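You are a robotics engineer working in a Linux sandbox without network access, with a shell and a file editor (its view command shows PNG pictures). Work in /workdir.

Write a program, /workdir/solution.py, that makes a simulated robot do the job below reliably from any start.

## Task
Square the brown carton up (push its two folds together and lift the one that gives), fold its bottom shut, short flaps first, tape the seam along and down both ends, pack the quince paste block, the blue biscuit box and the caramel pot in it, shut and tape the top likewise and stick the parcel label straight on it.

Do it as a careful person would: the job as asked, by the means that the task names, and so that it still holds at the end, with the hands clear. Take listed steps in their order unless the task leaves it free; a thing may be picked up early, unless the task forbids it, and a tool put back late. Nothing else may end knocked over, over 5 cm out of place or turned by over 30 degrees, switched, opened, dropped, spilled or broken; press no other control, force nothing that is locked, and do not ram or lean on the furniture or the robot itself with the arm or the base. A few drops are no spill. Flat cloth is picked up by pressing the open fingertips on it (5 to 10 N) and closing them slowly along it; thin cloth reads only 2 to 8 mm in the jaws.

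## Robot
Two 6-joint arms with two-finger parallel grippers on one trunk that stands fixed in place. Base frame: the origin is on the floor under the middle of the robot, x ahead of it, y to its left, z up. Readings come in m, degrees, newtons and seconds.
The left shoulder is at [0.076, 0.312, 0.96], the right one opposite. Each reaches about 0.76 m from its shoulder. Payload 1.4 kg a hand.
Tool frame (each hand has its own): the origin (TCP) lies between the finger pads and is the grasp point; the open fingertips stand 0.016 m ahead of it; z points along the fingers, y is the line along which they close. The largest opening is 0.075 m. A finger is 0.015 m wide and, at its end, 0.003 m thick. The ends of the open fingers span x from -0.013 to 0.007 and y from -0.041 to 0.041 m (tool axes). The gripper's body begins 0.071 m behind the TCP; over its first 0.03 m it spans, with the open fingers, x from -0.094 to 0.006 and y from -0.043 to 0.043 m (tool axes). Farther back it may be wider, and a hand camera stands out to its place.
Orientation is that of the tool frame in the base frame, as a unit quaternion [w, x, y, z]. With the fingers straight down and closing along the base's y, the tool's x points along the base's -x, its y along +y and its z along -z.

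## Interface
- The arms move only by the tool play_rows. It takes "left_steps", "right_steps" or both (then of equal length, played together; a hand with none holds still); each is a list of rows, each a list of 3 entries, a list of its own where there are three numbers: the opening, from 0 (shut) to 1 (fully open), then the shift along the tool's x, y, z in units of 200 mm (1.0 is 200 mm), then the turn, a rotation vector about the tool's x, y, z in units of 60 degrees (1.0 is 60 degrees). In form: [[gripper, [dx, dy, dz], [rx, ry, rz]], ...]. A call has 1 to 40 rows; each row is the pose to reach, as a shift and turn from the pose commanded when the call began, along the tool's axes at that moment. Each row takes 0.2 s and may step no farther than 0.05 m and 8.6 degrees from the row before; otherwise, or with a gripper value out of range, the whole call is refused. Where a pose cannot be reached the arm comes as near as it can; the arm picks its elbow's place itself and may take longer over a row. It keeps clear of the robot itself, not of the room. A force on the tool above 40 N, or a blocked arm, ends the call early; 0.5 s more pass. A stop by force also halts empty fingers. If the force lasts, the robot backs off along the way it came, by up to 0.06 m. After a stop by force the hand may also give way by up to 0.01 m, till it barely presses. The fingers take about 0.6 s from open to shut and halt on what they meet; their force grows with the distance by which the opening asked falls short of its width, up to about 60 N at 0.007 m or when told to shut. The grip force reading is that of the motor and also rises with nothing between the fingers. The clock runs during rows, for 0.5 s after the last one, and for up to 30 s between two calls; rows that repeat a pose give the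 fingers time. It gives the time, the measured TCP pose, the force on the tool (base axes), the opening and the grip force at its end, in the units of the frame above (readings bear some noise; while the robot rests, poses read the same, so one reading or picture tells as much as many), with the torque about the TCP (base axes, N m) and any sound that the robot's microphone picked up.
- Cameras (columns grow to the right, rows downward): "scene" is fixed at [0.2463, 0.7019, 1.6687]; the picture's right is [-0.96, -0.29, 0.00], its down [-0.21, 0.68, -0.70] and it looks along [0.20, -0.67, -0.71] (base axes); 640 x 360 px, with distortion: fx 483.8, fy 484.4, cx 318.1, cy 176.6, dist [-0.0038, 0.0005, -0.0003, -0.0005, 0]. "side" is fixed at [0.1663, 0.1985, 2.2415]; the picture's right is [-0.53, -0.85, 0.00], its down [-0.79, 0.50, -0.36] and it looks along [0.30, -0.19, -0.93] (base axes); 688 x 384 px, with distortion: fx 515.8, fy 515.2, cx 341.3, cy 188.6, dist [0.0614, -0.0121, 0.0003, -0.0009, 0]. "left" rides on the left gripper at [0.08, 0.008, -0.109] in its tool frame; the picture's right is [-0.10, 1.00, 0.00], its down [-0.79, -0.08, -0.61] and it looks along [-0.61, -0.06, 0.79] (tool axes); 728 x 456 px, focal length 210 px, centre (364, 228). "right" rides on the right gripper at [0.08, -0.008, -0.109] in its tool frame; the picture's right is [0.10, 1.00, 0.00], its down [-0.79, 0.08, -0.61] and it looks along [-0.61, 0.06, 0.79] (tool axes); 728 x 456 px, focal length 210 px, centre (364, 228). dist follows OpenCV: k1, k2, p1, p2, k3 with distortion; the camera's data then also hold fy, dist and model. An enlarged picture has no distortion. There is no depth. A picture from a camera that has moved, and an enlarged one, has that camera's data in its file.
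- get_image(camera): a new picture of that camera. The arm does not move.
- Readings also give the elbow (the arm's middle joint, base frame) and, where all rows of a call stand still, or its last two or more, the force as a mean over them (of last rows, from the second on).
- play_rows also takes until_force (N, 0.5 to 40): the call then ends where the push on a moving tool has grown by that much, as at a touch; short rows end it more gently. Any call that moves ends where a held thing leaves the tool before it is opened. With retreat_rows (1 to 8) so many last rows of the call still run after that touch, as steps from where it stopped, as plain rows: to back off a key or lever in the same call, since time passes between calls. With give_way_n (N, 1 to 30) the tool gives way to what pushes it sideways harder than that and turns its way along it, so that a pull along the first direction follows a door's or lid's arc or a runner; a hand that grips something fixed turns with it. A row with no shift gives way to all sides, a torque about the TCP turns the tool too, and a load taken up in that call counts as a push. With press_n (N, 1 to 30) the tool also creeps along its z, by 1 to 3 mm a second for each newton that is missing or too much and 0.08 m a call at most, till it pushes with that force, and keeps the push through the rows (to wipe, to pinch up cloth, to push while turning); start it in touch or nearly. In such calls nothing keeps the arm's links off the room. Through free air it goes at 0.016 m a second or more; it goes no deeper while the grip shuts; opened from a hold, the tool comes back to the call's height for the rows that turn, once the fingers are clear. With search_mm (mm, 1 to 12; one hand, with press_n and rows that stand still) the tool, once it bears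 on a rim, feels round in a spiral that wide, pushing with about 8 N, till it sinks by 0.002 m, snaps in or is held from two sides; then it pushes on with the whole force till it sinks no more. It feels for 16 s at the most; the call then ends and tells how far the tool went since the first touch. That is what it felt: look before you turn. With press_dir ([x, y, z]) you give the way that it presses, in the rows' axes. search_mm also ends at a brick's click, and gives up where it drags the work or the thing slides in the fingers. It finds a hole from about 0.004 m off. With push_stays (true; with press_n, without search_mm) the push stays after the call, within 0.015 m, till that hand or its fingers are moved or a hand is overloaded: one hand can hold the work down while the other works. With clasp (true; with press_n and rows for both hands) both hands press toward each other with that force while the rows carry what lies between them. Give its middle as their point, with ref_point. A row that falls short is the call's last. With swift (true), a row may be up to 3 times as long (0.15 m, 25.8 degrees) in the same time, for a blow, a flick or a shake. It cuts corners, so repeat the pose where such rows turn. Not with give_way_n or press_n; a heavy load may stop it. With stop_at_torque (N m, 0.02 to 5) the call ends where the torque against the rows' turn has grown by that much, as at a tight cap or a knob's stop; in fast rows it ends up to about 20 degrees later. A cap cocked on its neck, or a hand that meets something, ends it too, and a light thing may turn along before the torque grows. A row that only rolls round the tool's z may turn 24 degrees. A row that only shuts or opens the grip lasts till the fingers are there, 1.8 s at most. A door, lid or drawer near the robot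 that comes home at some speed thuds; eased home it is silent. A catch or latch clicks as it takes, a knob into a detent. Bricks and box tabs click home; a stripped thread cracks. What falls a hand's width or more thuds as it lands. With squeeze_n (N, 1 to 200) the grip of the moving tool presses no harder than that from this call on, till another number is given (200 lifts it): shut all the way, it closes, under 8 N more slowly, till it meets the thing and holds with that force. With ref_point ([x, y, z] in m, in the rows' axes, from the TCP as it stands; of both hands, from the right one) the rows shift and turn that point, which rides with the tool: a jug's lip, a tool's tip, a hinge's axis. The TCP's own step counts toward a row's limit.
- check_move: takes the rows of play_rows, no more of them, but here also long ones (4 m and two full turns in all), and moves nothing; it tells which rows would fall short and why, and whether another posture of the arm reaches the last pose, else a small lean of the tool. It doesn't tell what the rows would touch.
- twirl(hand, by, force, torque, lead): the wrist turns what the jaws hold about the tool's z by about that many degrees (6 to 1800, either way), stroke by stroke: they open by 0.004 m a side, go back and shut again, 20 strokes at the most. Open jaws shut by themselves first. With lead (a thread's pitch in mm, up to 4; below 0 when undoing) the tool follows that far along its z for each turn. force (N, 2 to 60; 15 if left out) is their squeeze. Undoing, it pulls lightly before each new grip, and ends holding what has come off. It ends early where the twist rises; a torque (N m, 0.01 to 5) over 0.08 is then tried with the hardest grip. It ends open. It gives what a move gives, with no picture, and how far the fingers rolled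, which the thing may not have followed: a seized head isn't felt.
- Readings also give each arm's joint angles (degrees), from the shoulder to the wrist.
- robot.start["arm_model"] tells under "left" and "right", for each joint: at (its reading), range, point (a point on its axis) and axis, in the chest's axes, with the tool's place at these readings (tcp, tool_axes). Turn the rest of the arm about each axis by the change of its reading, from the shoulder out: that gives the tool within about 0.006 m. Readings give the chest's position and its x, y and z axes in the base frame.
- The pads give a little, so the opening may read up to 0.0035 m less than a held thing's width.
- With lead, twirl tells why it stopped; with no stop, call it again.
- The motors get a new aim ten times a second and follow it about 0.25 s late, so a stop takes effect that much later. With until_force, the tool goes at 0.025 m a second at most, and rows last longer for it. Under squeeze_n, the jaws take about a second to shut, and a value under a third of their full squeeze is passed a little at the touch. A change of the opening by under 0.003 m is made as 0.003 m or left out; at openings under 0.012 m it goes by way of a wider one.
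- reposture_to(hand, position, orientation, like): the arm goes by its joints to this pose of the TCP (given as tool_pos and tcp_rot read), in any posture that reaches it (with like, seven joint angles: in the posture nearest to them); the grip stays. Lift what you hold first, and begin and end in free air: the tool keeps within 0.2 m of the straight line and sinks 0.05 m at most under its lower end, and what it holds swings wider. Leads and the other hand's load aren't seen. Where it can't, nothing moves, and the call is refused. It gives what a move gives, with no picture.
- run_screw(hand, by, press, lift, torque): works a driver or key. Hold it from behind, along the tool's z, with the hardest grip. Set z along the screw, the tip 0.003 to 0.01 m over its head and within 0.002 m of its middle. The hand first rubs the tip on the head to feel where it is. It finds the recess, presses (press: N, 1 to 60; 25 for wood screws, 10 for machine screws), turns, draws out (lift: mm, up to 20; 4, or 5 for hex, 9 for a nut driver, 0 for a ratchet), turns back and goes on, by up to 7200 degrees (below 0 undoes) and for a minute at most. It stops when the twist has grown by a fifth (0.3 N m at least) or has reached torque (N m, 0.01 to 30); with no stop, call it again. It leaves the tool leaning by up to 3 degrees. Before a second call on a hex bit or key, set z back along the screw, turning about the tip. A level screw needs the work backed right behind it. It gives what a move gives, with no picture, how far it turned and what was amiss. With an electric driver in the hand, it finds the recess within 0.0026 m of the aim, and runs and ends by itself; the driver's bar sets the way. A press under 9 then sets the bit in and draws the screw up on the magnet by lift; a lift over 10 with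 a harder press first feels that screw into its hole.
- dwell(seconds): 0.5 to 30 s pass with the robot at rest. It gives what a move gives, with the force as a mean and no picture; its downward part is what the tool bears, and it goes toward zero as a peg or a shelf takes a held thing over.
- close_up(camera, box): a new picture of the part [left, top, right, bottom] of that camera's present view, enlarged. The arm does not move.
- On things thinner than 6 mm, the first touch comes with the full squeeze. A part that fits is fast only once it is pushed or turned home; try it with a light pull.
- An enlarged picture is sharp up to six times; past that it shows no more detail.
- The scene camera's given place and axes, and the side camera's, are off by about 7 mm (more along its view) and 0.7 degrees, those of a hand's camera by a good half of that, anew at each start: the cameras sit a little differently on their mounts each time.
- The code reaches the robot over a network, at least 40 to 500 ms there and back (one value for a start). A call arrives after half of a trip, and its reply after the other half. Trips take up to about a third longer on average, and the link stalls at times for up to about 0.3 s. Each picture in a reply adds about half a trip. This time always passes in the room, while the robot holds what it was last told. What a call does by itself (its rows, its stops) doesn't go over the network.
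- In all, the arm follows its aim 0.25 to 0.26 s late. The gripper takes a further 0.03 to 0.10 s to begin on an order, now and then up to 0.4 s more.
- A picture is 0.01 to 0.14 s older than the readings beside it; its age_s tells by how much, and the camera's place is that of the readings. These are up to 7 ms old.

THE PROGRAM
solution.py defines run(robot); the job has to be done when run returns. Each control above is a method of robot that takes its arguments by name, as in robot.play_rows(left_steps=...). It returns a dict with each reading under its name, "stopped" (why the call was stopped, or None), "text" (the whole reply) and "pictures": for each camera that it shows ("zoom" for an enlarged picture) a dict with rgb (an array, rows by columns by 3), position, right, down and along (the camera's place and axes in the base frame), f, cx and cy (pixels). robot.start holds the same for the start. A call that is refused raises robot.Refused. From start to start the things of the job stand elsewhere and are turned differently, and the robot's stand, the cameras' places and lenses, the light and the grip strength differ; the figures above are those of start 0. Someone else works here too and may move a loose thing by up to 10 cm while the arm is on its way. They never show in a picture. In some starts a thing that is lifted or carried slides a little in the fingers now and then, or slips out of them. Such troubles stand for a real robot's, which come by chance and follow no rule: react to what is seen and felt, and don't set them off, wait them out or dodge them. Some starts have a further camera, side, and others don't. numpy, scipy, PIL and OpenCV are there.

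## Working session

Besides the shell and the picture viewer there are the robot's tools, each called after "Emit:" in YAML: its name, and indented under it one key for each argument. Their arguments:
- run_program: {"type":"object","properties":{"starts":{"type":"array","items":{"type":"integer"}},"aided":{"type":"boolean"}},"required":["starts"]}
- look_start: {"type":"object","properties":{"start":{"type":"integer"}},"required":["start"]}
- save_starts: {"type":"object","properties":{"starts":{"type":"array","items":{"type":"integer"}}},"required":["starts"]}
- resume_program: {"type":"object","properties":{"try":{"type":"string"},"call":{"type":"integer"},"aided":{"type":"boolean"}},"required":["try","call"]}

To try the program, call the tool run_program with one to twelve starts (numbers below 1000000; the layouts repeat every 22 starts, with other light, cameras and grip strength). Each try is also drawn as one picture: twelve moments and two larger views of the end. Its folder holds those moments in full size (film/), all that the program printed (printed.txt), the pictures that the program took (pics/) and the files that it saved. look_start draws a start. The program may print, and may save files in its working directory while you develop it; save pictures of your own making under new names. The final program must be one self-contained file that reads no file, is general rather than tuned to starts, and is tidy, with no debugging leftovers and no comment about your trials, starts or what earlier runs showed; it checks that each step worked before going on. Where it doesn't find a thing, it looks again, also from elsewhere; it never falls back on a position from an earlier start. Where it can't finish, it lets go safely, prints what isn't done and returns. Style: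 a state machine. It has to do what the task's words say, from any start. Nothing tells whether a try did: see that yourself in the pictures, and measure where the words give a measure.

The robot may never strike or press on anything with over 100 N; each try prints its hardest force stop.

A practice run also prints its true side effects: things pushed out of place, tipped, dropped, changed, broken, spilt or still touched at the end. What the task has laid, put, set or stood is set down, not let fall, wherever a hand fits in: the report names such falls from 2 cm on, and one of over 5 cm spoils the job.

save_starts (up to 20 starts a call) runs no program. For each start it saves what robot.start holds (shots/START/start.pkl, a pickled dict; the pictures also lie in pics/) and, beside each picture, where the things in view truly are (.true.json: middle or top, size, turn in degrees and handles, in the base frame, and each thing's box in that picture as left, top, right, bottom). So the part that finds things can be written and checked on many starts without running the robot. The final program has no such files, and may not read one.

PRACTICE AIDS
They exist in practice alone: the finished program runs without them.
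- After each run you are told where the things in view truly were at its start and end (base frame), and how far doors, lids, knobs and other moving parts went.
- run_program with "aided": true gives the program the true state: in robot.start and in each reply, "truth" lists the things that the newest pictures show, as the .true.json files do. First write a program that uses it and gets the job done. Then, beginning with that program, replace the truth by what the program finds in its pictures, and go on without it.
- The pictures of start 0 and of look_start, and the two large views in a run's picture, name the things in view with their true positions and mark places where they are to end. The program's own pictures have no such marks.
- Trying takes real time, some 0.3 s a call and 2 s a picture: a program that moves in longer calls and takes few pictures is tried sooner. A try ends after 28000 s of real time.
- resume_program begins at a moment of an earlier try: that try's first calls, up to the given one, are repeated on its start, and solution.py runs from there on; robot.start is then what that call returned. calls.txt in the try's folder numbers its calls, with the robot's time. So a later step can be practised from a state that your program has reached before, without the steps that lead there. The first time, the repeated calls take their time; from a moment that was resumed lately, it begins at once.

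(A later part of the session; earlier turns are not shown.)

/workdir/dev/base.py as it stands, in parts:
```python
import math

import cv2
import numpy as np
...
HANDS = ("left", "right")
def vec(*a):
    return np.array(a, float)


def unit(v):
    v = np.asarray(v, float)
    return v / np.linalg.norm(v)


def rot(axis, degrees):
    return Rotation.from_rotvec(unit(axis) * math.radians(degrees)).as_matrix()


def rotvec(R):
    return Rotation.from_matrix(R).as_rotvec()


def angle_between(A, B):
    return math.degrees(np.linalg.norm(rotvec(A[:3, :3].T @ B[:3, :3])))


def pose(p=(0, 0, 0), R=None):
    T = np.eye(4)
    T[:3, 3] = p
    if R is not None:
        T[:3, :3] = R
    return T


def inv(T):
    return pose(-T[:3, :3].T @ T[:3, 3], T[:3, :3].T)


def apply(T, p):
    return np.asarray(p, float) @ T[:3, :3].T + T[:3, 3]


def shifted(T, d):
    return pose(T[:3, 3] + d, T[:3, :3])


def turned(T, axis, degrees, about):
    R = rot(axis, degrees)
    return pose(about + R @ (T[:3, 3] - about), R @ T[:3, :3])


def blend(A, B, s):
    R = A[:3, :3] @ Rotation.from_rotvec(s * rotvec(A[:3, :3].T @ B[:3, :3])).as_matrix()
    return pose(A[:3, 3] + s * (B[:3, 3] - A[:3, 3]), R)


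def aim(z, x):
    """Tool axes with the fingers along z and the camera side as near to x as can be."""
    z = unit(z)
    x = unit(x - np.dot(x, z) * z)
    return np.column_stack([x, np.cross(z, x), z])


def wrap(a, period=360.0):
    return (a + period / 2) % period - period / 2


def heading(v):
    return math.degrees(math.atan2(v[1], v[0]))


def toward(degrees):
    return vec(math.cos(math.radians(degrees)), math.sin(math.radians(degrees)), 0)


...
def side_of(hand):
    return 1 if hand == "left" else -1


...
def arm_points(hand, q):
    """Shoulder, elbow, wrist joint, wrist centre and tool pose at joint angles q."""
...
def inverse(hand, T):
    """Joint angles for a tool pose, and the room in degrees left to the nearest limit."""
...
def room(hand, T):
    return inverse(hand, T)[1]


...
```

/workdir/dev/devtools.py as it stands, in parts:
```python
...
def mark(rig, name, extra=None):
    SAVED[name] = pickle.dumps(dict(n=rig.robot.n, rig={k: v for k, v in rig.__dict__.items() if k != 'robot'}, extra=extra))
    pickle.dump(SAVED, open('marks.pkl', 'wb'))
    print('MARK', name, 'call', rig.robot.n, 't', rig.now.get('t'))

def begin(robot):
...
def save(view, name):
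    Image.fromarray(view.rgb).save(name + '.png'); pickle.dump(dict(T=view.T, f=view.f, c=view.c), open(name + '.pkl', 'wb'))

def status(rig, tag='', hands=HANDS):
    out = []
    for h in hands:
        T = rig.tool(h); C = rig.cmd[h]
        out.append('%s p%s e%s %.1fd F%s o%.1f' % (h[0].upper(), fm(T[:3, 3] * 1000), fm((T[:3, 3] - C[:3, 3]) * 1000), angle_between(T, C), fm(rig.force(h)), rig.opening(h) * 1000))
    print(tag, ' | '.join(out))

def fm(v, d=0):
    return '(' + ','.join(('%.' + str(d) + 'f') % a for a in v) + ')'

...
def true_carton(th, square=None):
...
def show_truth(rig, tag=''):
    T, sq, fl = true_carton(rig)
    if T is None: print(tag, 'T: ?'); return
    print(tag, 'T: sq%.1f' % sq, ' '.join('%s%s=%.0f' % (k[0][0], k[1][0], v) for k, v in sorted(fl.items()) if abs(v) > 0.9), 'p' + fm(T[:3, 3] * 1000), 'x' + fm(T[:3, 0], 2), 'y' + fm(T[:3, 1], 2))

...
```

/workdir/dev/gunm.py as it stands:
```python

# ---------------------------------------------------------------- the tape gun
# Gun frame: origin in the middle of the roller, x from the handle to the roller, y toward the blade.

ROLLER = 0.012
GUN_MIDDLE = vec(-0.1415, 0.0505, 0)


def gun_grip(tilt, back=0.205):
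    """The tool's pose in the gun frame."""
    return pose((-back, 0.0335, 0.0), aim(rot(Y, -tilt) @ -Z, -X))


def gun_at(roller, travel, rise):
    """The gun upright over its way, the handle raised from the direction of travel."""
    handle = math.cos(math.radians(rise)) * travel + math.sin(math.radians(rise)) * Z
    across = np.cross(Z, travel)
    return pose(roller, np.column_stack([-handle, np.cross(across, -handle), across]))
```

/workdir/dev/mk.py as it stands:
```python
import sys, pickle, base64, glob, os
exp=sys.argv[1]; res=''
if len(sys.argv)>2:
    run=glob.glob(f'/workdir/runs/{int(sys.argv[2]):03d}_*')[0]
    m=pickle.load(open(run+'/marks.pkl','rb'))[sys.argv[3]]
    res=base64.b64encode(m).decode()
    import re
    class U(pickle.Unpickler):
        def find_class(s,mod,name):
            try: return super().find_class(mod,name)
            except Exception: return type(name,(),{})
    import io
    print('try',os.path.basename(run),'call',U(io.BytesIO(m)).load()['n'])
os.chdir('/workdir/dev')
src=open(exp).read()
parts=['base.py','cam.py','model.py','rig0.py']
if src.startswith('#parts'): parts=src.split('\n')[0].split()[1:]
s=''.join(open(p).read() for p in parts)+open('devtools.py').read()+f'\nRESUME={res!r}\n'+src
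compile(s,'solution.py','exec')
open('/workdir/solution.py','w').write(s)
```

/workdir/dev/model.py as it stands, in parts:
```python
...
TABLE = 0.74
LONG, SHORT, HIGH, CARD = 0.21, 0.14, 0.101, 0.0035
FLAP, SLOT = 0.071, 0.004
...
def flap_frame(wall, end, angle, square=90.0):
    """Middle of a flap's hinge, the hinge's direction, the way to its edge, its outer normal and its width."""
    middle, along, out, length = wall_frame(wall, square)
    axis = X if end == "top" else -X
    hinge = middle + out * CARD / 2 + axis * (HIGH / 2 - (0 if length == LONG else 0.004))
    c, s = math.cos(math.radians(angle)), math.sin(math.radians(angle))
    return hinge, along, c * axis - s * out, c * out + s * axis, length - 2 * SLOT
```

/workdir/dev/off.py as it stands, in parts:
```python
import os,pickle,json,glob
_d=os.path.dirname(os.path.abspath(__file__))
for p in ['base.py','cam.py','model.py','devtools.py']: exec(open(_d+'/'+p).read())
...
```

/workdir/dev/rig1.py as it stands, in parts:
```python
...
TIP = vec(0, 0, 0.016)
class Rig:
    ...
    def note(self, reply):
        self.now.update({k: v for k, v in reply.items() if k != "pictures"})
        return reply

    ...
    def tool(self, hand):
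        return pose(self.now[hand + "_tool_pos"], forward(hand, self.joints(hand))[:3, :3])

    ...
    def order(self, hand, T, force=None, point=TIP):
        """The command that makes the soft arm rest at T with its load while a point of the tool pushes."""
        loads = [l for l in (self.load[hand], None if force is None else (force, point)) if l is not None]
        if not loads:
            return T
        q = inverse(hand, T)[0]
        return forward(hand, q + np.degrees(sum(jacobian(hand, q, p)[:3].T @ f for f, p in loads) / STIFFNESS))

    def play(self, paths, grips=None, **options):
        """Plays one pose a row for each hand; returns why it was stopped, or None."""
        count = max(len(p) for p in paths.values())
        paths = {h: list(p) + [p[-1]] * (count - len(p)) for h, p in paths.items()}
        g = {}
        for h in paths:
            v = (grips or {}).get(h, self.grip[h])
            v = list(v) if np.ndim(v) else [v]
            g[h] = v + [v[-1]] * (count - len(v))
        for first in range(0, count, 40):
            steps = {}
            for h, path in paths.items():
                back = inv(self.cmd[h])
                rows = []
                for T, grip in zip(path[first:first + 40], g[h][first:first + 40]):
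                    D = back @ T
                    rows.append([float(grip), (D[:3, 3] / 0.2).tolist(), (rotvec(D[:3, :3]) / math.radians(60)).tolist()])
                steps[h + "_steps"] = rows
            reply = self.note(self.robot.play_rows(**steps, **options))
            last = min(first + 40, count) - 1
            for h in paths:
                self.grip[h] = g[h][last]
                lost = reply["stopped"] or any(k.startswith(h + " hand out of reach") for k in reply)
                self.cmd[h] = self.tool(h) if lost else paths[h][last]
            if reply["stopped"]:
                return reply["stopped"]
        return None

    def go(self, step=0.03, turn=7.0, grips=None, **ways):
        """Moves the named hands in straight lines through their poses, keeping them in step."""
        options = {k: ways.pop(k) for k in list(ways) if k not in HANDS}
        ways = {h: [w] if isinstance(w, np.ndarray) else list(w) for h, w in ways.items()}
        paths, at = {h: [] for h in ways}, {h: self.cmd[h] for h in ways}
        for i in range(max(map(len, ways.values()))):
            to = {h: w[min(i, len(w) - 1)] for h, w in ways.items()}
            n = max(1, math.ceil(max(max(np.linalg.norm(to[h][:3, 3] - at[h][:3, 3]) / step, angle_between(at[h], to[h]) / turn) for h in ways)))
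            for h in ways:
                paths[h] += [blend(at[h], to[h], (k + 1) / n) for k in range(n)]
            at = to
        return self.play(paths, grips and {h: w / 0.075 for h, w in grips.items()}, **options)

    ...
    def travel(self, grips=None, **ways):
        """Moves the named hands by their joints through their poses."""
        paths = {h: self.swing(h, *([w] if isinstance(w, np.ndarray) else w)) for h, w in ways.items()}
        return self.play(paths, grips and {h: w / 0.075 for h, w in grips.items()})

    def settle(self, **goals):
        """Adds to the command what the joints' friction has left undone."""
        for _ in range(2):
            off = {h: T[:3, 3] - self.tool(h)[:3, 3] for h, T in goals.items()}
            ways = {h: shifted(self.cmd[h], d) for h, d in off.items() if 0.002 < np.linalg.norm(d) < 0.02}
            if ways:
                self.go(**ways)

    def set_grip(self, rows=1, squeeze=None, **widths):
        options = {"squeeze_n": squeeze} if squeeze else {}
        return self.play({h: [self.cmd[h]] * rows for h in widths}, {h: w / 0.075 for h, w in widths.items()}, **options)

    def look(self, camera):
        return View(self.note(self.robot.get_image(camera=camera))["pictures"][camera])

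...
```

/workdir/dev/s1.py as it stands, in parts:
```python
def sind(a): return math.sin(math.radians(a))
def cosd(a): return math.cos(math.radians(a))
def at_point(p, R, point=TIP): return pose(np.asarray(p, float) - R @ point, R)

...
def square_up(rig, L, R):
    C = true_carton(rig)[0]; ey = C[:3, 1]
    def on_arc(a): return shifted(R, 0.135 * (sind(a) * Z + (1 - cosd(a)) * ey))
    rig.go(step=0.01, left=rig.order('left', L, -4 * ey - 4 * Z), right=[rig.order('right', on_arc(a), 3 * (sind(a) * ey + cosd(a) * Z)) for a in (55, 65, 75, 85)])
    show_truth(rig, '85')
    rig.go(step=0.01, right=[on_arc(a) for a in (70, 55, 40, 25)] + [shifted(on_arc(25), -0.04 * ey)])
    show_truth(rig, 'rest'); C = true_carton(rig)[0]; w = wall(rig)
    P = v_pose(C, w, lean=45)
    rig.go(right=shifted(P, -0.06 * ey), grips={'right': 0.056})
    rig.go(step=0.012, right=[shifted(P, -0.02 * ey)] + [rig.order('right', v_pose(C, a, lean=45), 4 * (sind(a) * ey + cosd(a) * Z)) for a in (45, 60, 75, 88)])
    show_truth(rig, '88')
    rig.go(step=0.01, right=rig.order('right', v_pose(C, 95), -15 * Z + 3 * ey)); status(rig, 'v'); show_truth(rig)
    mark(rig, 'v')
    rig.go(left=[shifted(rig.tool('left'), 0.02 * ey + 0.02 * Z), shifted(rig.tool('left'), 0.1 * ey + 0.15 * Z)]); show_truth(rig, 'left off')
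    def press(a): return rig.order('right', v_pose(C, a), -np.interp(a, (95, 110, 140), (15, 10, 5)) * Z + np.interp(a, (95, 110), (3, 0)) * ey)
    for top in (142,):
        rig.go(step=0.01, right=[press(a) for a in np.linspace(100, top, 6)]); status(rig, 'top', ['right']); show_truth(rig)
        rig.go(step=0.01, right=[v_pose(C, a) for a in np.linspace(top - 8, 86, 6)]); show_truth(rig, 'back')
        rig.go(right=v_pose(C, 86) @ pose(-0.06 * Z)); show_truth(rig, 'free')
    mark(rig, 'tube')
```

```bash
cd /workdir
python3 - <<'E'
s=open('/workdir/dev/rig1.py').read()
a=s.index('    def play(self'); b=s.index('    def go(self')
s=s[:a]+'''    def play(self, paths, grips=None, carrying=False, **options):
        """Plays one pose a row for each hand; returns why it was stopped, or None."""
        count = max(len(p) for p in paths.values())
        paths = {h: list(p) + [p[-1]] * (count - len(p)) for h, p in paths.items()}
        self.grip.update(grips or {})
        while count:
            rows = {h + "_steps": [self.row(h, T) for T in path[:40]] for h, path in paths.items()}
            reply = self.note(self.robot.play_rows(**rows, **options))
            stop, done = reply["stopped"], min(count, 40)
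            for h, path in paths.items():
                short = any(k.startswith(h + " hand out of reach") for k in reply)
                self.cmd[h] = self.tool(h) if stop or short else path[done - 1]
            if stop:
                row = re.search(r"stopped in row (\\d+)", reply["text"])
                if carrying or "left the tool" not in reply["text"] or not row:
                    return stop
                done = int(row.group(1))
            rest = {h: path[min(done, count - 1):] for h, path in paths.items()}
            if done == count and not stop:
                break
            lead = self.between({h: self.cmd[h] for h in paths}, {h: path[0] for h, path in rest.items()}, 0.045, 8.0)
            paths = {h: lead[h] + rest[h][1:] for h in paths}
            count = len(paths[h])
        return None

    def row(self, hand, T):
        D = inv(self.cmd[hand]) @ T
        return [float(self.grip[hand]), (D[:3, 3] / 0.2).tolist(), (rotvec(D[:3, :3]) / math.radians(60)).tolist()]

    @staticmethod
    def between(at, to, step, turn):
        size = max(max(np.linalg.norm(to[h][:3, 3] - at[h][:3, 3]) / step, angle_between(at[h], to[h]) / turn) for h in at)
        n = max(1, math.ceil(size))
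        return {h: [blend(at[h], to[h], (k + 1) / n) for k in range(n)] for h in at}

'''+s[b:]
a=s.index('            n = max(1, math.ceil(max(max(np.linalg.norm(to[h]'); b=s.index('            at = to')
s=s[:a]+'''            for h, part in self.between(at, to, step, turn).items():
                paths[h] += part
'''+s[b:]
open('/workdir/dev/rig1.py','w').write(s)
s=open('/workdir/dev/base.py').read().replace('import math\n','import math\nimport re\n',1); open('/workdir/dev/base.py','w').write(s)
s=open('/workdir/dev/s1.py').read()
a=s.index("    mark(rig, 'v')")
s=s[:a]+'''    mark(rig, 'v')

def over_bend(rig):
    rig.look('side'); C = true_carton(rig)[0]; ey = C[:3, 1]; ax = C[:3, 0]
    rig.go(left=[shifted(rig.tool('left'), 0.02 * ey + 0.02 * Z), shifted(rig.tool('left'), 0.1 * ey + 0.15 * Z)]); show_truth(rig, 'left off')
    def on_top(a):
        lean = np.interp(a, (95, 135), (35, 8))
        p = apply(C, (0, -0.105, -0.07)) + 0.14 * (-cosd(a) * ey + sind(a) * Z) + 0.032 * ey + 0.0035 * Z
        return at_point(p, aim(sind(lean) * ey - cosd(lean) * Z, -ax), vec(0, 0.0375, 0.016))
    def press(a): return rig.order('right', on_top(a), -np.interp(a, (95, 110, 140), (15, 11, 6)) * Z + np.interp(a, (95, 110), (3, 0)) * ey)
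    for top in (138,):
        rig.go(step=0.01, right=[press(a) for a in np.linspace(100, top, 6)], grips={'right': 0.075}); status(rig, 'top', ['right']); show_truth(rig)
        rig.go(step=0.01, right=[rig.order('right', on_top(a), -3 * Z) for a in np.linspace(top - 8, 92, 6)]); show_truth(rig, 'back')
        rig.go(right=shifted(on_top(92), 0.05 * Z)); show_truth(rig, 'free')
    mark(rig, 'tube')

def corners(C, bottom_open=True):
    lo = -HIGH / 2 - (FLAP if bottom_open else 0.004)
    return apply(C, [(x, y * (LONG / 2 + CARD), z * (SHORT / 2 + CARD)) for x in (lo, HIGH / 2 + FLAP) for y in (-1, 1) for z in (-1, 1)])

def quarter_turn(rig, C, e, half, end, bottom_open=True, tau=35):
    c = C[:3, 3]; ahead = np.cross(e, Z); n = (ahead - Z) / math.sqrt(2)
    def hands(F, gap):
        out = {}
        for h in HANDS:
            inward = -side_of(h) * e
            R = aim(inward * cosd(tau) + n * sind(tau), n * cosd(tau) - inward * sind(tau))
            out[h] = F @ inv(C) @ at_point(c - inward * (half + gap), R, vec(-0.008, 0, 0.016))
        return out
    def frame(s, clear):
        F = turned(C, e, 90 * s, c); F[:2, 3] += s * (np.asarray(end) - c[:2])
        return shifted(F, (TABLE + clear - corners(F, bottom_open)[:, 2].min()) * Z)
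    A = hands(C, 0.03)
    print('room', [[round(room(h, hands(frame(s, 0.015), 0)[h])) for s in (0, .5, 1)] for h in HANDS])
    rig.travel(grips={h: 0.06 for h in HANDS}, **{h: shifted(T, 0.12 * Z + 0.02 * side_of(h) * e) for h, T in A.items()})
    rig.go(**A); rig.go(step=0.01, **hands(C, 0.0))
    def held(F, f=10): return {h: rig.order(h, T, -side_of(h) * f * e + 0.5 * Z) for h, T in hands(F, 0).items()}
    rig.go(step=0.01, **held(C)); status(rig, 'clasp'); show_truth(rig)
    seq = [held(frame(s, 0.02)) for s in np.linspace(0, 1, 10)]
    rig.go(step=0.015, turn=5, **{h: [w[h] for w in seq] for h in HANDS}); status(rig, 'turned'); rig.look('side'); show_truth(rig)
    F = frame(1, -0.004)
    rig.go(step=0.008, **held(F)); show_truth(rig, 'down')
    rig.go(step=0.01, **hands(F, 0.0)); rig.go(step=0.015, **hands(F, 0.04)); show_truth(rig, 'free')
    rig.go(**{h: shifted(T, 0.06 * Z) for h, T in hands(F, 0.05).items()})

def rim_frame(C, toward_dir):
    """Middle of the upper rim, x along the seam."""
    x = C[:3, 1] * np.sign(C[:3, 1] @ toward_dir); x[2] = 0; x = unit(x)
    return pose(C[:3, 3] + HIGH / 2 * Z, np.column_stack([x, np.cross(Z, x), Z]))

def fold_short(rig, W, top=138):
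    e = W[:3, 0]; ahead = np.cross(e, Z)
    def at(h, a, off=0.0):
        out = side_of(h) * e; rho = np.interp(a, (40, 135), (0.05, 0.038))
        p = W[:3, 3] + out * (LONG / 2 + CARD / 2) - 0.004 * Z + rho * (cosd(a) * Z - sind(a) * out) + (0.005 + off) * (cosd(a) * out + sind(a) * Z) - 0.022 * ahead
        lean = np.interp(a, (0, 135), (28, 18))
        return at_point(p, aim(-Z - out * sind(lean) / cosd(lean) + 0.18 * ahead, -ahead))
    print('room', [[round(room(h, at(h, a))) for a in (0, 60, 135)] for h in HANDS])
    rig.travel(grips={h: 0 for h in HANDS}, **{h: at(h, 0, 0.04) for h in HANDS})
    rig.go(step=0.01, **{h: [rig.order(h, at(h, a), -min(a / 60, 1) * 2.5 * (cosd(a) * side_of(h) * e + sind(a) * Z)) for a in np.linspace(0, 90, 7)] for h in HANDS}); status(rig, '90'); show_truth(rig)
    rig.go(step=0.01, **{h: [rig.order(h, at(h, a), -2.5 * (cosd(a) * side_of(h) * e + sind(a) * Z)) for a in np.linspace(100, top, 4)] for h in HANDS}); status(rig, 'top'); show_truth(rig)
    save(rig.look('side'), 'short')
    rig.go(step=0.01, **{h: [at(h, a) for a in np.linspace(top - 10, 75, 5)] + [at(h, 80, 0.06)] for h in HANDS}); show_truth(rig, 'free')
'''
open('/workdir/dev/s1.py','w').write(s)
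E
cat > dev/e11.py <<'E'
#parts base.py cam.py model.py gunm.py rig1.py s1.py
def run(robot):
    rig,_=begin(robot)
    over_bend(rig)
    rig.look('side'); C=true_carton(rig)[0]
    quarter_turn(rig,C,C[:3,1],LONG/2+CARD,(0.44,-0.07)); mark(rig,'turned')
    rig.look('side'); C=true_carton(rig)[0]
    fold_short(rig,rim_frame(C,Y)); mark(rig,'short')
E
python3 dev/mk.py e11.py 18 v
```

```text
try 018_start13 call 14
```

Emit:
resume_program:
  try: "018_start13"
  call: 14
  aided: true

```text
start 13: the program ran to its end; ended at 77 s after 22 calls; force stops 0; side effects: none; picture: runs/019_start13/film.png
truly, at the start (base frame, m): brown carton middle [0.475, -0.08, 0.742], turned -90.0 degrees; quince paste block middle [0.361, 0.182, 0.758], turned -178.0 degrees; brown carton inside top [0.43, -0.08, 0.813], turned -90.0 degrees; blue biscuit box middle [0.61, 0.275, 0.761], turned -114.0 degrees; caramel pot middle [0.45, 0.358, 0.764], turned 125.0 degrees; parcel label middle [0.665, 0.11, 0.815], turned -90.0 degrees; brown carton front bottom flap middle [0.389, -0.08, 0.742], turned to 0.0 degrees (shut 90.0, open 0.0); brown carton left bottom flap middle [0.393, -0.045, 0.748], turned to 0.0 degrees (shut 90.0, open 0.0); brown carton back bottom flap middle [0.389, -0.22, 0.751], turned to 0.0 degrees (shut 90.0, open 0.0); brown carton right bottom flap middle [0.393, -0.255, 0.744], turned to -0.0 degrees (shut 90.0, open 0.0); brown carton left wall middle [0.475, -0.045, 0.748], turned to 2.0 degrees (shut 90.0, open 0.0); brown carton back wall middle [0.475, -0.22, 0.751], turned to 178.0 degrees (shut 90.0, open 0.0); brown carton right wall middle [0.475, -0.255, 0.744], turned to 2.0 degrees (shut 90.0, open 0.0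); brown carton left top flap middle [0.557, -0.045, 0.748], turned to 0.0 degrees (shut 90.0, open 0.0); brown carton front top flap middle [0.561, -0.08, 0.742], turned to 0.0 degrees (shut 90.0, open 0.0); brown carton back top flap middle [0.561, -0.22, 0.751], turned to 0.0 degrees (shut 90.0, open 0.0)
truly, at the end (base frame, m): brown carton middle [0.455, 0.041, 0.742], turned -96.0 degrees; quince paste block middle [0.361, 0.184, 0.758], turned -179.0 degrees; brown carton inside top [0.411, 0.045, 0.813], turned -96.0 degrees; blue biscuit box middle [0.61, 0.275, 0.761], turned -114.0 degrees; caramel pot middle [0.45, 0.358, 0.764], turned 125.0 degrees; parcel label middle [0.665, 0.11, 0.815], turned -90.0 degrees; brown carton back wall middle [0.447, -0.045, 0.856], turned to 127.7 degrees (shut 90.0, open 0.0); brown carton back bottom flap middle [0.361, -0.036, 0.856], turned to -0.4 degrees (shut 90.0, open 0.0); brown carton back top flap middle [0.532, -0.053, 0.856], turned to 0.1 degrees (shut 90.0, open 0.0); brown carton right wall middle [0.44, -0.108, 0.798], turned to 52.3 degrees (shut 90.0, open 0.0); brown carton right bottom flap middle [0.358, -0.099, 0.798], turned to 1.3 degrees (shut 90.0, open 0.0); brown carton right top flap middle [0.522, -0.116, 0.798], turned to -0.0 degrees (shut 90.0, open 0.0); brown carton left bottom flap middle [0.38, 0.112, 0.8], turned to 0.7 degrees (shut 90.0, open 0.0); brown carton left wall middle [0.462, 0.104, 0.8], turned to 52.3 degrees (shut 90.0, open 0.0); brown carton left top flap middle [0.544, 0.095, 0.8], turned to -0.0 degrees (shut 90.0, open 0.0); brown carton front bottom flap middle [0.369, 0.049, 0.742], turned to 0.8 degrees (shut 90.0, open 0.0)
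truly, parts that move: brown carton front bottom flap turns from 90 (shut) to 0 (open) degrees: 0 at the start, 0 to 0.8 on the way, 0.8 at the end; brown carton left bottom flap turns from 90 (shut) to 0 (open) degrees: 0 at the start, 0 to 0.7 on the way, 0.7 at the end; brown carton back bottom flap turns from 90 (shut) to 0 (open) degrees: 0 at the start, -0.4 to 0 on the way, -0.4 at the end; brown carton right bottom flap turns from 90 (shut) to 0 (open) degrees: -0 at the start, -0 to 3.9 on the way, 1.3 at the end; brown carton left wall turns from 90 (shut) to 0 (open) degrees: 2 at the start, 2 to 135 on the way, 52.3 at the end; brown carton back wall turns from 90 (shut) to 0 (open) degrees: 178 at the start, 45 to 178 on the way, 127.7 at the end; brown carton right wall turns from 90 (shut) to 0 (open) degrees: 2 at the start, 2 to 135 on the way, 52.3 at the end; brown carton left top flap turns from 90 (shut) to 0 (open) degrees: 0 at the start, 0 to 0 on the way, -0 at the end
left off T: sq96.0  p(469,-67,814) x(1.00,0.03,0.00) y(-0.03,1.00,0.00)
top R p(468,-76,854) e(1,5,22) 3.4d F(2,-1,8) o75.0
 T: sq135.0  p(469,-67,813) x(1.00,0.03,-0.00) y(-0.03,1.00,-0.00)
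back T: sq91.9  p(469,-69,814) x(1.00,0.03,0.00) y(-0.03,1.00,0.00)
free T: sq80.2  p(469,-67,813) x(1.00,0.03,-0.00) y(-0.03,1.00,0.00)
MARK tube call 19 t 44.8
room [[39, 38, -1], [24, 24, -42]]
clasp L p(460,49,825) e(11,33,-19) 8.0d F(-4,10,4) o59.8 | R p(468,-186,821) e(17,-30,-8) 7.9d F(-0,-9,2) o60.2
 T: sq72.3 rb=4 p(471,-49,831) x(0.99,0.12,0.00) y(-0.12,0.98,-0.18)
   [call 25 play_rows] right hand out of reach, approached as far as the arm can: row 22 (row 22: joint 4 at its end (1 is at the shoulder); short by 0.002 m and 4.0 degrees)
turned L p(440,21,924) e(3,-1,23) 24.6d F(-7,-1,-2) o60.0 | R p(451,-159,923) e(0,0,0) 0.0d F(-2,0,-0) o60.0
 T: sq65.4 rb=1 p(449,10,814) x(1.00,-0.07,-0.00) y(0.07,1.00,-0.00)
   [call 27 play_rows] right hand out of reach, approached as far as the arm can: row 1 (row 1: joint 4 at its end (1 is at the shoulder); short by 0.004 m and 3.0 degrees)
down T: sq65.4 rb=1 p(449,10,814) x(1.00,-0.07,-0.00) y(0.07,1.00,-0.00)
   [call 28 play_rows] right hand out of reach, approached as far as the arm can: row 1 (row 1: joint 4 at its end (1 is at the shoulder); short by 0.006 m and 2.0 degrees)
   [call 29 play_rows] right hand out of reach, approached as far as the arm can: row 1 (row 1: joint 4 at its end (1 is at the shoulder); short by 0.01 m and 3.0 degrees)
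free T: sq65.4 rb=1 p(449,10,814) x(1.00,-0.07,-0.00) y(0.07,1.00,-0.00)
   [call 30 play_rows] right hand out of reach, approached as far as the arm can: row 1 (row 1: joint 4 at its end (1 is at the shoulder); short by 0.021 m and 6.0 degrees)
MARK turned call 30 t 63.3
room [[38, 42, 49], [46, 47, 53]]
90 L p(444,10,886) e(20,-74,15) 26.1d F(2,0,0) o0.0 | R p(413,-64,873) e(-2,-1,3) 0.2d F(-3,-2,0) o0.0
 T: sq52.6 rb=1 p(454,31,814) x(0.99,-0.10,0.00) y(0.10,0.99,0.00)
top L p(461,25,862) e(34,-81,19) 26.5d F(0,-1,1) o0.0 | R p(412,-83,845) e(-1,1,4) 0.3d F(1,0,1) o0.0
 T: sq35.7 rb=1 p(455,40,814) x(0.99,-0.11,-0.00) y(0.11,0.99,0.00)
free T: sq52.3 rb=1 p(455,41,814) x(0.99,-0.10,-0.00) y(0.10,0.99,0.00)
MARK short call 36 t 76.5
```

View /workdir/runs/019_start13/film.png

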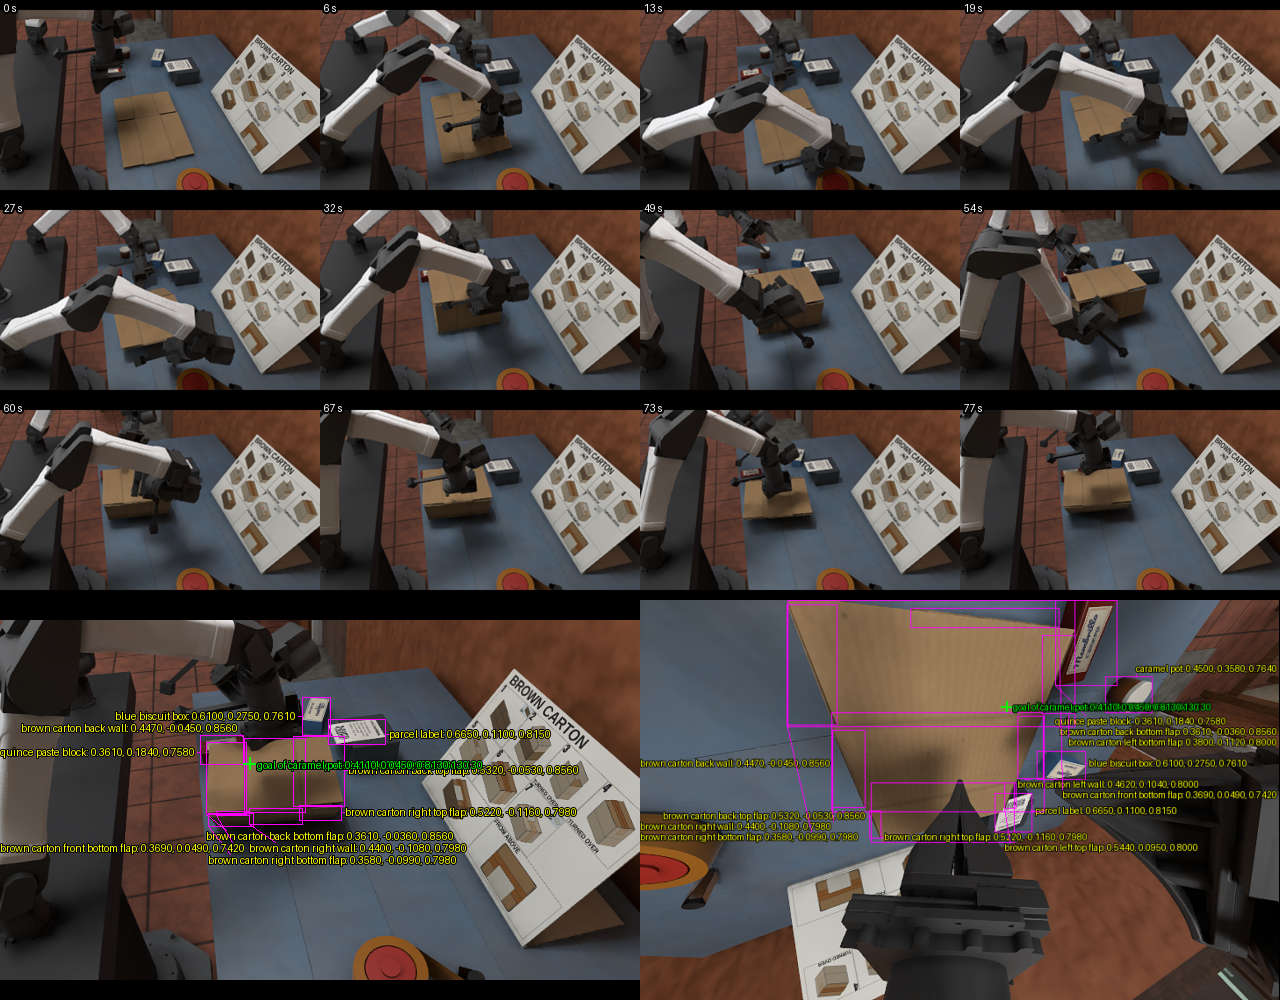

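```bash
cd /workdir
cat runs/019_start13/calls.txt | sed -n 24,27p | cut -c1-400; cat > /tmp/a.py <<'E'
exec(open('/workdir/dev/off.py').read().replace("os.path.dirname(os.path.abspath(__file__))","'/workdir/dev'"))
exec(open('/workdir/dev/s1.py').read().replace('point=TIP','point=vec(0,0,.016)'))
C=pose((0.47,-0.07,0.8135))
for h in HANDS:
  for sx in (1,-1):
    for psi in (-45,-30,-15,0,15,30,45):
      row=[]
      for bend in (0,15,25):
        z=toward(psi); R=aim(z,sx*np.cross(Z,z)); G=pose((-0.09,0,0.072),R); G=turned(G,Y,bend,vec(-0.0505,0,0.072))
        row.append(round(room(h,C@G)))
      z=toward(psi); R=aim(z,sx*np.cross(Z,z)); G=pose((-0.09,0,0.072),R)
      ends=[]
      for yaw in (-90,-60,-30,0,30,60,90):
        E=pose((0.44,-0.1,0.875),rot(Z,yaw)@rot(Y,90)); T=turned(E@G,E[:3,1],10,apply(E,(-0.0505,0,0.072))); ends.append(round(room(h,T)))
      if max(row)>5: print(h,sx,psi,row,ends)
E
python3 /tmp/a.py
```

```text
24 54.4 s play_rows
25 59.6 s play_rows
26 59.7 s get_image
27 60.7 s play_rows
left 1 -45 [-7, 18, 35] [-666, -595, -406, -160, 28, 58, 60]
left 1 -30 [-1, 29, 48] [-572, -559, -451, -278, -97, 28, 39]
left 1 -15 [6, 39, 44] [-468, -521, -493, -392, -247, -97, 15]
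left 1 0 [14, 24, 31] [-361, -481, -532, -501, -395, -243, -87]
left 1 15 [4, 14, 23] [-255, -439, -565, -599, -532, -384, -193]
left -1 -45 [-9, 12, 11] [-741, -594, -331, -27, -46, -48, -15]
left -1 -30 [-10, 16, 9] [-679, -577, -376, -128, -40, -50, -14]
left -1 -15 [-7, 11, 2] [-600, -556, -423, -235, -44, -53, -16]
right 1 0 [-28, 11, 4] [-46, -44, -18, -124, -191, -197, -141]
right 1 15 [-33, 8, 12] [-42, -45, -13, -66, -189, -250, -235]
right 1 30 [-32, 2, 15] [-39, -48, -14, -8, -185, -296, -316]
right 1 45 [-26, 1, 19] [-38, -53, -18, 7, -182, -331, -378]
right -1 -30 [-42, 11, 20] [-125, -260, -319, -285, -162, 1, -19]
right -1 -15 [-1, 18, 26] [-34, -165, -242, -246, -174, -45, -18]
right -1 0 [-10, 32, 38] [6, -55, -153, -200, -184, -110, -19]
right -1 15 [-20, 22, 28] [29, 15, -55, -149, -193, -175, -101]
right -1 30 [-28, 9, 20] [50, 41, 18, -95, -201, -239, -202]
right -1 45 [-33, 0, 15] [55, 66, 42, -38, -208, -297, -293]
```

```bash
cd /workdir; python3 - <<'E'
s=open('/workdir/dev/rig1.py').read()
old=s[s.index("            stop, done = reply"):s.index("            rest = {h: path")]
new='''            stop, done = reply["stopped"], min(count, 40)
            short = [h for h in paths if any(k.startswith(h + " hand out of reach") for k in reply)]
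            row = re.search(r"(?:stopped in|arm can:) row (\\d+)", reply["text"])
            done = int(row.group(1)) if row else done
            for h, path in paths.items():
                self.cmd[h] = self.tool(h) if stop or h in short else path[done - 1]
            if short:
                return "out of reach"
            if stop and (carrying or "left the tool" not in reply["text"] or not row):
                return stop
'''
s=s.replace(old,new); open('/workdir/dev/rig1.py','w').write(s)
s=open('/workdir/dev/s1.py').read()
s=s.replace("status(rig, 'top', ['right']); show_truth(rig)\n        rig.go(step=0.01, right=[rig.order('right', on_top(a), -3","status(rig, 'top', ['right']); rig.note(rig.robot.dwell(seconds=20)); show_truth(rig)\n        rig.go(step=0.01, right=[rig.order('right', on_top(a), -3")
s+='''
def turn_over(rig, C, square, spot, seam):
    hinge = flap_frame('back', 'bottom', 0, square)[0]
    middle = vec(0, hinge[1] / 2, 0)
    z = toward(30); G = pose(hinge - 0.035 * X + 0.01 * Y, aim(z, np.cross(z, Z)))
    def hand(F, bend): return F @ turned(G, Y, bend, hinge)
    E = pose((*spot, 0.86), rot(Z, seam - 90) @ rot(Y, 90)) @ pose(-middle)
    def frame(s, clear):
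        F = pose(blend(C, E, s)[:3, 3], rot(Z, s * s * wrap(seam - heading(C[:3, 1]))) @ C[:3, :3] @ rot(Y, 90 * s))
        return shifted(F, (TABLE + clear - corners(F)[:, 2].min()) * Z)
    def bend(s): return max(18 - 90 * s, -12 * cosd(90 * s) + 11 * sind(90 * s))
    print('room', [round(room('right', hand(frame(s, 0.02), bend(s)))) for s in np.linspace(0, 1, 11)])
    P = hand(C, 18); A = shifted(P, -0.012 * Z)
    rig.travel(right=[shifted(A @ pose(-0.09 * Z), 0.12 * Z), A @ pose(-0.085 * Z)], grips={'right': 0.045})
    rig.go(step=0.015, right=A); rig.settle(right=A); status(rig, 'at', ['right']); save(rig.look('right'), 'pinch')
    rig.set_grip(rows=2, squeeze=15, right=0); rig.go(right=P); status(rig, 'pinched', ['right']); show_truth(rig)
    for part in (np.linspace(0.1, 0.5, 5), np.linspace(0.6, 1, 5)):
        rig.go(step=0.02, turn=6, right=[hand(frame(s, 0.025), bend(s)) for s in part]); rig.look('side'); show_truth(rig)
    rig.go(step=0.008, right=[hand(frame(1, 0.005), 11), hand(frame(1, -0.003), 3)]); status(rig, 'down', ['right']); show_truth(rig)
    rig.set_grip(right=0.03, rows=2); rig.go(right=rig.cmd['right'] @ pose(-0.08 * Z)); show_truth(rig, 'free')
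'''
open('/workdir/dev/s1.py','w').write(s)
E
cat > dev/e11.py <<'E'
#parts base.py cam.py model.py gunm.py rig1.py s1.py
def run(robot):
    rig,_=begin(robot)
    over_bend(rig)
    rig.look('side'); C,sq,_=true_carton(rig)
    turn_over(rig,C,sq,(0.46,-0.2),-12); mark(rig,'turned')
E
python3 dev/mk.py e11.py 18 v
```

```text
try 018_start13 call 14
```

Emit:
resume_program:
  try: "018_start13"
  call: 14
  aided: true

```text
start 13: the program ran to its end; ended at 93 s after 21 calls; force stops 0; side effects: none; picture: runs/020_start13/film.png
truly, at the start (base frame, m): brown carton middle [0.475, -0.08, 0.742], turned -90.0 degrees; quince paste block middle [0.361, 0.182, 0.758], turned -178.0 degrees; brown carton inside top [0.43, -0.08, 0.813], turned -90.0 degrees; blue biscuit box middle [0.61, 0.275, 0.761], turned -114.0 degrees; caramel pot middle [0.45, 0.358, 0.764], turned 125.0 degrees; parcel label middle [0.665, 0.11, 0.815], turned -90.0 degrees; brown carton front bottom flap middle [0.389, -0.08, 0.742], turned to 0.0 degrees (shut 90.0, open 0.0); brown carton left bottom flap middle [0.393, -0.045, 0.748], turned to 0.0 degrees (shut 90.0, open 0.0); brown carton back bottom flap middle [0.389, -0.22, 0.751], turned to 0.0 degrees (shut 90.0, open 0.0); brown carton right bottom flap middle [0.393, -0.255, 0.744], turned to -0.0 degrees (shut 90.0, open 0.0); brown carton left wall middle [0.475, -0.045, 0.748], turned to 2.0 degrees (shut 90.0, open 0.0); brown carton back wall middle [0.475, -0.22, 0.751], turned to 178.0 degrees (shut 90.0, open 0.0); brown carton right wall middle [0.475, -0.255, 0.744], turned to 2.0 degrees (shut 90.0, open 0.0); brown carton left top flap middle [0.557, -0.045, 0.748], turned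 to 0.0 degrees (shut 90.0, open 0.0); brown carton front top flap middle [0.561, -0.08, 0.742], turned to 0.0 degrees (shut 90.0, open 0.0); brown carton back top flap middle [0.561, -0.22, 0.751], turned to 0.0 degrees (shut 90.0, open 0.0)
truly, at the end (base frame, m): brown carton middle [0.481, -0.128, 0.861], turned 166.0 degrees; quince paste block middle [0.361, 0.182, 0.758], turned -178.0 degrees; brown carton inside top [0.464, -0.198, 0.906], turned 166.0 degrees; blue biscuit box middle [0.61, 0.275, 0.761], turned -114.0 degrees; parcel label middle [0.665, 0.11, 0.815], turned -90.0 degrees; brown carton back bottom flap middle [0.445, -0.268, 0.948], turned to -1.5 degrees (shut 90.0, open 0.0); brown carton right bottom flap middle [0.359, -0.173, 0.944], turned to -0.0 degrees (shut 90.0, open 0.0); brown carton back wall middle [0.445, -0.267, 0.861], turned to 90.9 degrees (shut 90.0, open 0.0); brown carton front bottom flap middle [0.481, -0.129, 0.948], turned to 0.6 degrees (shut 90.0, open 0.0); brown carton left bottom flap middle [0.567, -0.223, 0.944], turned to 0.0 degrees (shut 90.0, open 0.0); brown carton right wall middle [0.359, -0.173, 0.861], turned to 89.1 degrees (shut 90.0, open 0.0); brown carton left wall middle [0.567, -0.223, 0.861], turned to 89.1 degrees (shut 90.0, open 0.0); brown carton back top flap middle [0.446, -0.267, 0.775], turned to 0.3 degrees (shut 90.0, open 0.0); brown carton right top flap middle [0.359, -0.173, 0.779], turned to -0.0 degrees (shut 90.0, open 0.0); label feeder middle [0.691, 0.11, 0.777], turned -90.0 degrees; brown carton left top flap middle [0.567, -0.223, 0.779], turned to -0.0 degrees (shut 90.0, open 0.0)
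truly, parts that move: brown carton front bottom flap turns from 90 (shut) to 0 (open) degrees: 0 at the start, 0 to 0.6 on the way, 0.6 at the end; brown carton left bottom flap turns from 90 (shut) to 0 (open) degrees: 0 at the start, 0 to 0 on the way, 0 at the end; brown carton back bottom flap turns from 90 (shut) to 0 (open) degrees: 0 at the start, -13.2 to 0 on the way, -1.5 at the end; brown carton right bottom flap turns from 90 (shut) to 0 (open) degrees: -0 at the start, -0 to -0 on the way, -0 at the end; brown carton left wall turns from 90 (shut) to 0 (open) degrees: 2 at the start, 2 to 135 on the way, 89.1 at the end; brown carton back wall turns from 90 (shut) to 0 (open) degrees: 178 at the start, 45 to 178 on the way, 90.9 at the end; brown carton right wall turns from 90 (shut) to 0 (open) degrees: 2 at the start, 2 to 135 on the way, 89.1 at the end; brown carton left top flap turns from 90 (shut) to 0 (open) degrees: 0 at the start, 0 to 0 on the way, -0 at the end
left off T: sq96.1  p(469,-67,814) x(1.00,0.03,0.00) y(-0.03,1.00,0.00)
top R p(468,-76,854) e(1,5,22) 3.3d F(-7,-5,5) o75.0
 T: sq135.0  p(469,-67,813) x(1.00,0.03,-0.00) y(-0.03,1.00,0.00)
back T: sq94.2  p(468,-76,813) x(1.00,0.03,-0.00) y(-0.03,1.00,0.00)
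free T: sq92.4  p(468,-75,814) x(1.00,0.03,-0.00) y(-0.03,1.00,0.00)
MARK tube call 20 t 65.4
room [18, 20, 23, 30, 45, 61, 58, 46, 39, 41, 50]
at R p(384,-61,884) e(-1,1,-1) 0.2d F(0,-1,1) o45.0
pinched R p(387,-61,904) e(3,1,7) 2.2d F(2,1,-3) o3.2
 T: sq91.5 bb=-11 ft=3 p(463,-74,818) x(1.00,0.01,-0.07) y(-0.01,1.00,-0.00)
 T: sq89.3 ft=1 p(456,-127,896) x(0.62,-0.31,-0.72) y(0.43,0.90,-0.01)
 T: sq89.3 bb=-2 ft=1 p(463,-195,898) x(-0.01,0.17,-0.98) y(0.97,-0.22,-0.05)
down R p(456,-275,946) e(-1,-1,2) 0.2d F(-2,0,-1) o3.0
 T: sq89.3 bb=-2 ft=1 p(465,-199,868) x(-0.01,0.06,-1.00) y(0.97,-0.23,-0.03)
free T: sq89.1 bb=-2 p(464,-198,861) x(0.00,0.00,-1.00) y(0.97,-0.23,0.00)
MARK turned call 35 t 93.0
```

```bash
cd /workdir
cat > dev/clear.py <<'E'

# ---------------------------------------------------------------- clearance


def hand_balls(opening):
    """The gripper and its camera as balls (x, y, z, radius) in the tool frame."""
    balls = []
    for z in (0.013, 0.005, -0.006, -0.02, -0.038, -0.06):
        depth = (0.016 - z) / 0.087
        r = 0.002 + 0.009 * depth
        flare = -0.011 - 0.081 * depth
        for x in np.linspace(0.006 - r, flare + r, 2 + int(4 * depth)):
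            balls += [(x, s * (opening / 2 + r), z, r) for s in (-1, 1)]
    balls += [(x, y, -0.087, 0.017) for x in np.linspace(-0.08, -0.008, 4) for y in (-0.03, 0, 0.03)]
    balls += [(-0.044, 0, -0.125, 0.034), (-0.044, 0, -0.166, 0.04), (0.08, 0, -0.112, 0.016)]
    balls += [(x, 0, -0.12, 0.007) for x in np.linspace(0, 0.06, 5)]
    return np.array(balls)


def arm_balls(hand, T, opening):
    """The hand, wrist and forearm as balls in the base frame."""
    shoulder, elbow, joint, wrist, _ = arm_points(hand, inverse(hand, T)[0])
    own = hand_balls(opening)
    motor = unit(np.cross(wrist - joint, np.cross(Z, elbow - shoulder + joint - shoulder)))
    links = [(*(elbow + s * (joint - elbow)), 0.04) for s in np.linspace(0, 1, 6)] + [(*(wrist + 0.05 * motor), 0.036)]
    return np.vstack([np.column_stack([apply(T, own[:, :3]), own[:, 3]]), links])


def gaps(balls, box):
    """Distance of each ball from a box, given as its frame and half sizes."""
    d = np.abs(apply(inv(box[0]), balls[:, :3])) - box[1]
    return np.linalg.norm(np.maximum(d, 0), axis=1) + np.minimum(d.max(1), 0) - balls[:, 3]


def apart(a, b):
    return float((np.linalg.norm(a[:, None, :3] - b[None, :, :3], axis=2) - a[:, None, 3] - b[None, :, 3]).min())
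E
cat > dev/opt.py <<'E'
exec(open('/workdir/dev/off.py').read().replace("os.path.dirname(os.path.abspath(__file__))","'/workdir/dev'"))
import functools
TIP=vec(0,0,.016)
for p in ('gunm.py','clear.py'): exec(open('/workdir/dev/'+p).read())
hand_balls=functools.lru_cache(None)(hand_balls)
def sind(a): return math.sin(math.radians(a))
def cosd(a): return math.cos(math.radians(a))
def at_point(p, R, point=TIP): return pose(np.asarray(p, float) - R @ point, R)
def rot(axis,deg):
    x,y,z=np.asarray(axis,float)/math.sqrt(np.dot(axis,axis)); c,s=cosd(deg),sind(deg); t=1-c
    return np.array([[t*x*x+c,t*x*y-s*z,t*x*z+s*y],[t*x*y+s*z,t*y*y+c,t*y*z-s*x],[t*x*z-s*y,t*y*z+s*x,t*z*z+c]])
OUT={'far':X,'near':-X,'left':Y,'right':-Y}
def flap_box(W,side,a):
    o=OUT[side]; long=side in('left','right'); h=o*((SHORT if long else LONG)/2+CARD/2)-(0 if long else 0.004)*Z
    d=cosd(a)*Z-sind(a)*o; n=cosd(a)*o+sind(a)*Z
    return W@pose(h+d*FLAP/2,np.column_stack([d,np.cross(n,d),n])),vec(FLAP/2,(LONG if long else SHORT)/2-SLOT,CARD/2)
def wall_box(W,side):
    o=OUT[side]; long=side in('left','right')
    return W@pose(o*((SHORT if long else LONG)/2+CARD/2)-HIGH/2*Z,np.column_stack([Z,np.cross(o,Z),o])),vec(HIGH/2,(LONG if long else SHORT)/2,CARD/2)
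def search(f,x0,sig,iters=40,pop=30,seed=0):
    rng=np.random.default_rng(seed); m=np.array(x0,float); s=np.array(sig,float); best=(f(m),m.copy())
    for i in range(iters):
        P=m+s*rng.standard_normal((pop,len(m))); v=np.array([f(p) for p in P]); k=np.argsort(-v)[:pop//4]
        if v[k[0]]>best[0]: best=(v[k[0]],P[k[0]].copy())
        s=0.7*s+0.3*np.sqrt(((P[k]-m)**2).mean(0)); m=P[k].mean(0)
    return best
def lean_axes(along,across,spin):
    """fingers point down, tipped toward +x by along and +y by across; camera toward heading spin"""
    return aim(vec(math.tan(math.radians(along)),math.tan(math.radians(across)),-1),toward(spin))
E
cat > /tmp/a.py <<'E'
exec(open('/workdir/dev/opt.py').read())
def ev(x,Ws,wr,verbose=False):
    worst=1e9
    for W in Ws:
      for a in (0,50,100,128):
        B={}; sc=[]
        for h,side,p,w in (('left','near',x[:5],0.0),('right','far',x[5:],wr)):
            o=OUT[side]; R=lean_axes(p[0]+p[4]*a/128,p[1],p[2]); rho=np.interp(a,(40,128),(0.05,0.04))
            pt=vec(0,np.sign(R[:,1]@o)*(w/2+0.002),0.016)
            q=o*(LONG/2+CARD/2)-0.004*Z+rho*(cosd(a)*Z-sind(a)*o)+0.005*(cosd(a)*o+sind(a)*Z)+p[3]/1000*Y
            T=W@at_point(q,R,pt); b=B[h]=arm_balls(h,T,w)
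            g=min(gaps(b,flap_box(W,s,0)).min() for s in('left','right')); g2=gaps(b,wall_box(W,side)).min(); g3=gaps(b[b[:,3]>0.008],flap_box(W,side,a)).min()
            sc+=[room(h,T),g*1000+6,g2*1000,g3*1000+10]
        sc.append(apart(B['left'],B['right'])*1000-10)
        if verbose: print(a,fm(sc))
        worst=min(worst,min(sc))
    return worst
Ws=[pose((0.46,-0.19,0.9125),rot(Z,-11))]
for wr,x0 in ((0.04,[25,-20,90,20,0, 28,10,-90,-20,0]),(0.04,[35,-20,150,20,0, 28,10,-90,-20,0]),(0.04,[25,-20,90,20,0, 28,-10,90,20,0]),(0.0,[25,-20,120,20,0, 0,35,-120,-20,20])):
    v,x=search(lambda x:ev(x,Ws,wr),x0,[10,10,25,10,8]*2,25,24); print(wr,round(v),fm(x)); ev(x,Ws,wr,True)
E
time python3 /tmp/a.py
```

```text
0.04 9 (29,-27,101,9,-2,19,7,-120,-40,-16)
0 (44,50,45,54,22,27,46,54,24)
50 (34,38,42,70,20,25,43,65,15)
100 (38,17,25,56,19,17,30,78,21)
128 (43,10,9,39,14,12,14,59,24)
0.04 9 (36,-22,162,-17,-4,15,13,-117,-30,-11)
0 (37,56,43,54,17,32,45,53,21)
50 (25,37,40,70,20,28,44,64,11)
100 (29,13,26,57,23,19,32,77,16)
128 (35,14,9,39,21,10,16,60,25)
0.04 8 (36,-26,92,15,-9,32,-10,119,19,-15)
0 (53,48,45,57,31,32,40,54,26)
50 (42,34,43,73,30,28,46,60,9)
100 (43,13,25,55,31,11,35,79,14)
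128 (46,9,9,39,31,8,22,69,20)
0.0 20 (23,-79,86,90,0,39,65,-123,-92,4)
0 (28,24,47,96,25,24,49,89,267)
50 (26,20,48,99,25,21,50,89,214)
100 (26,20,37,98,26,20,41,96,204)
128 (26,25,30,93,26,24,34,100,214)
real	0m8.702s
user	0m8.752s
sys	0m0.068s
```

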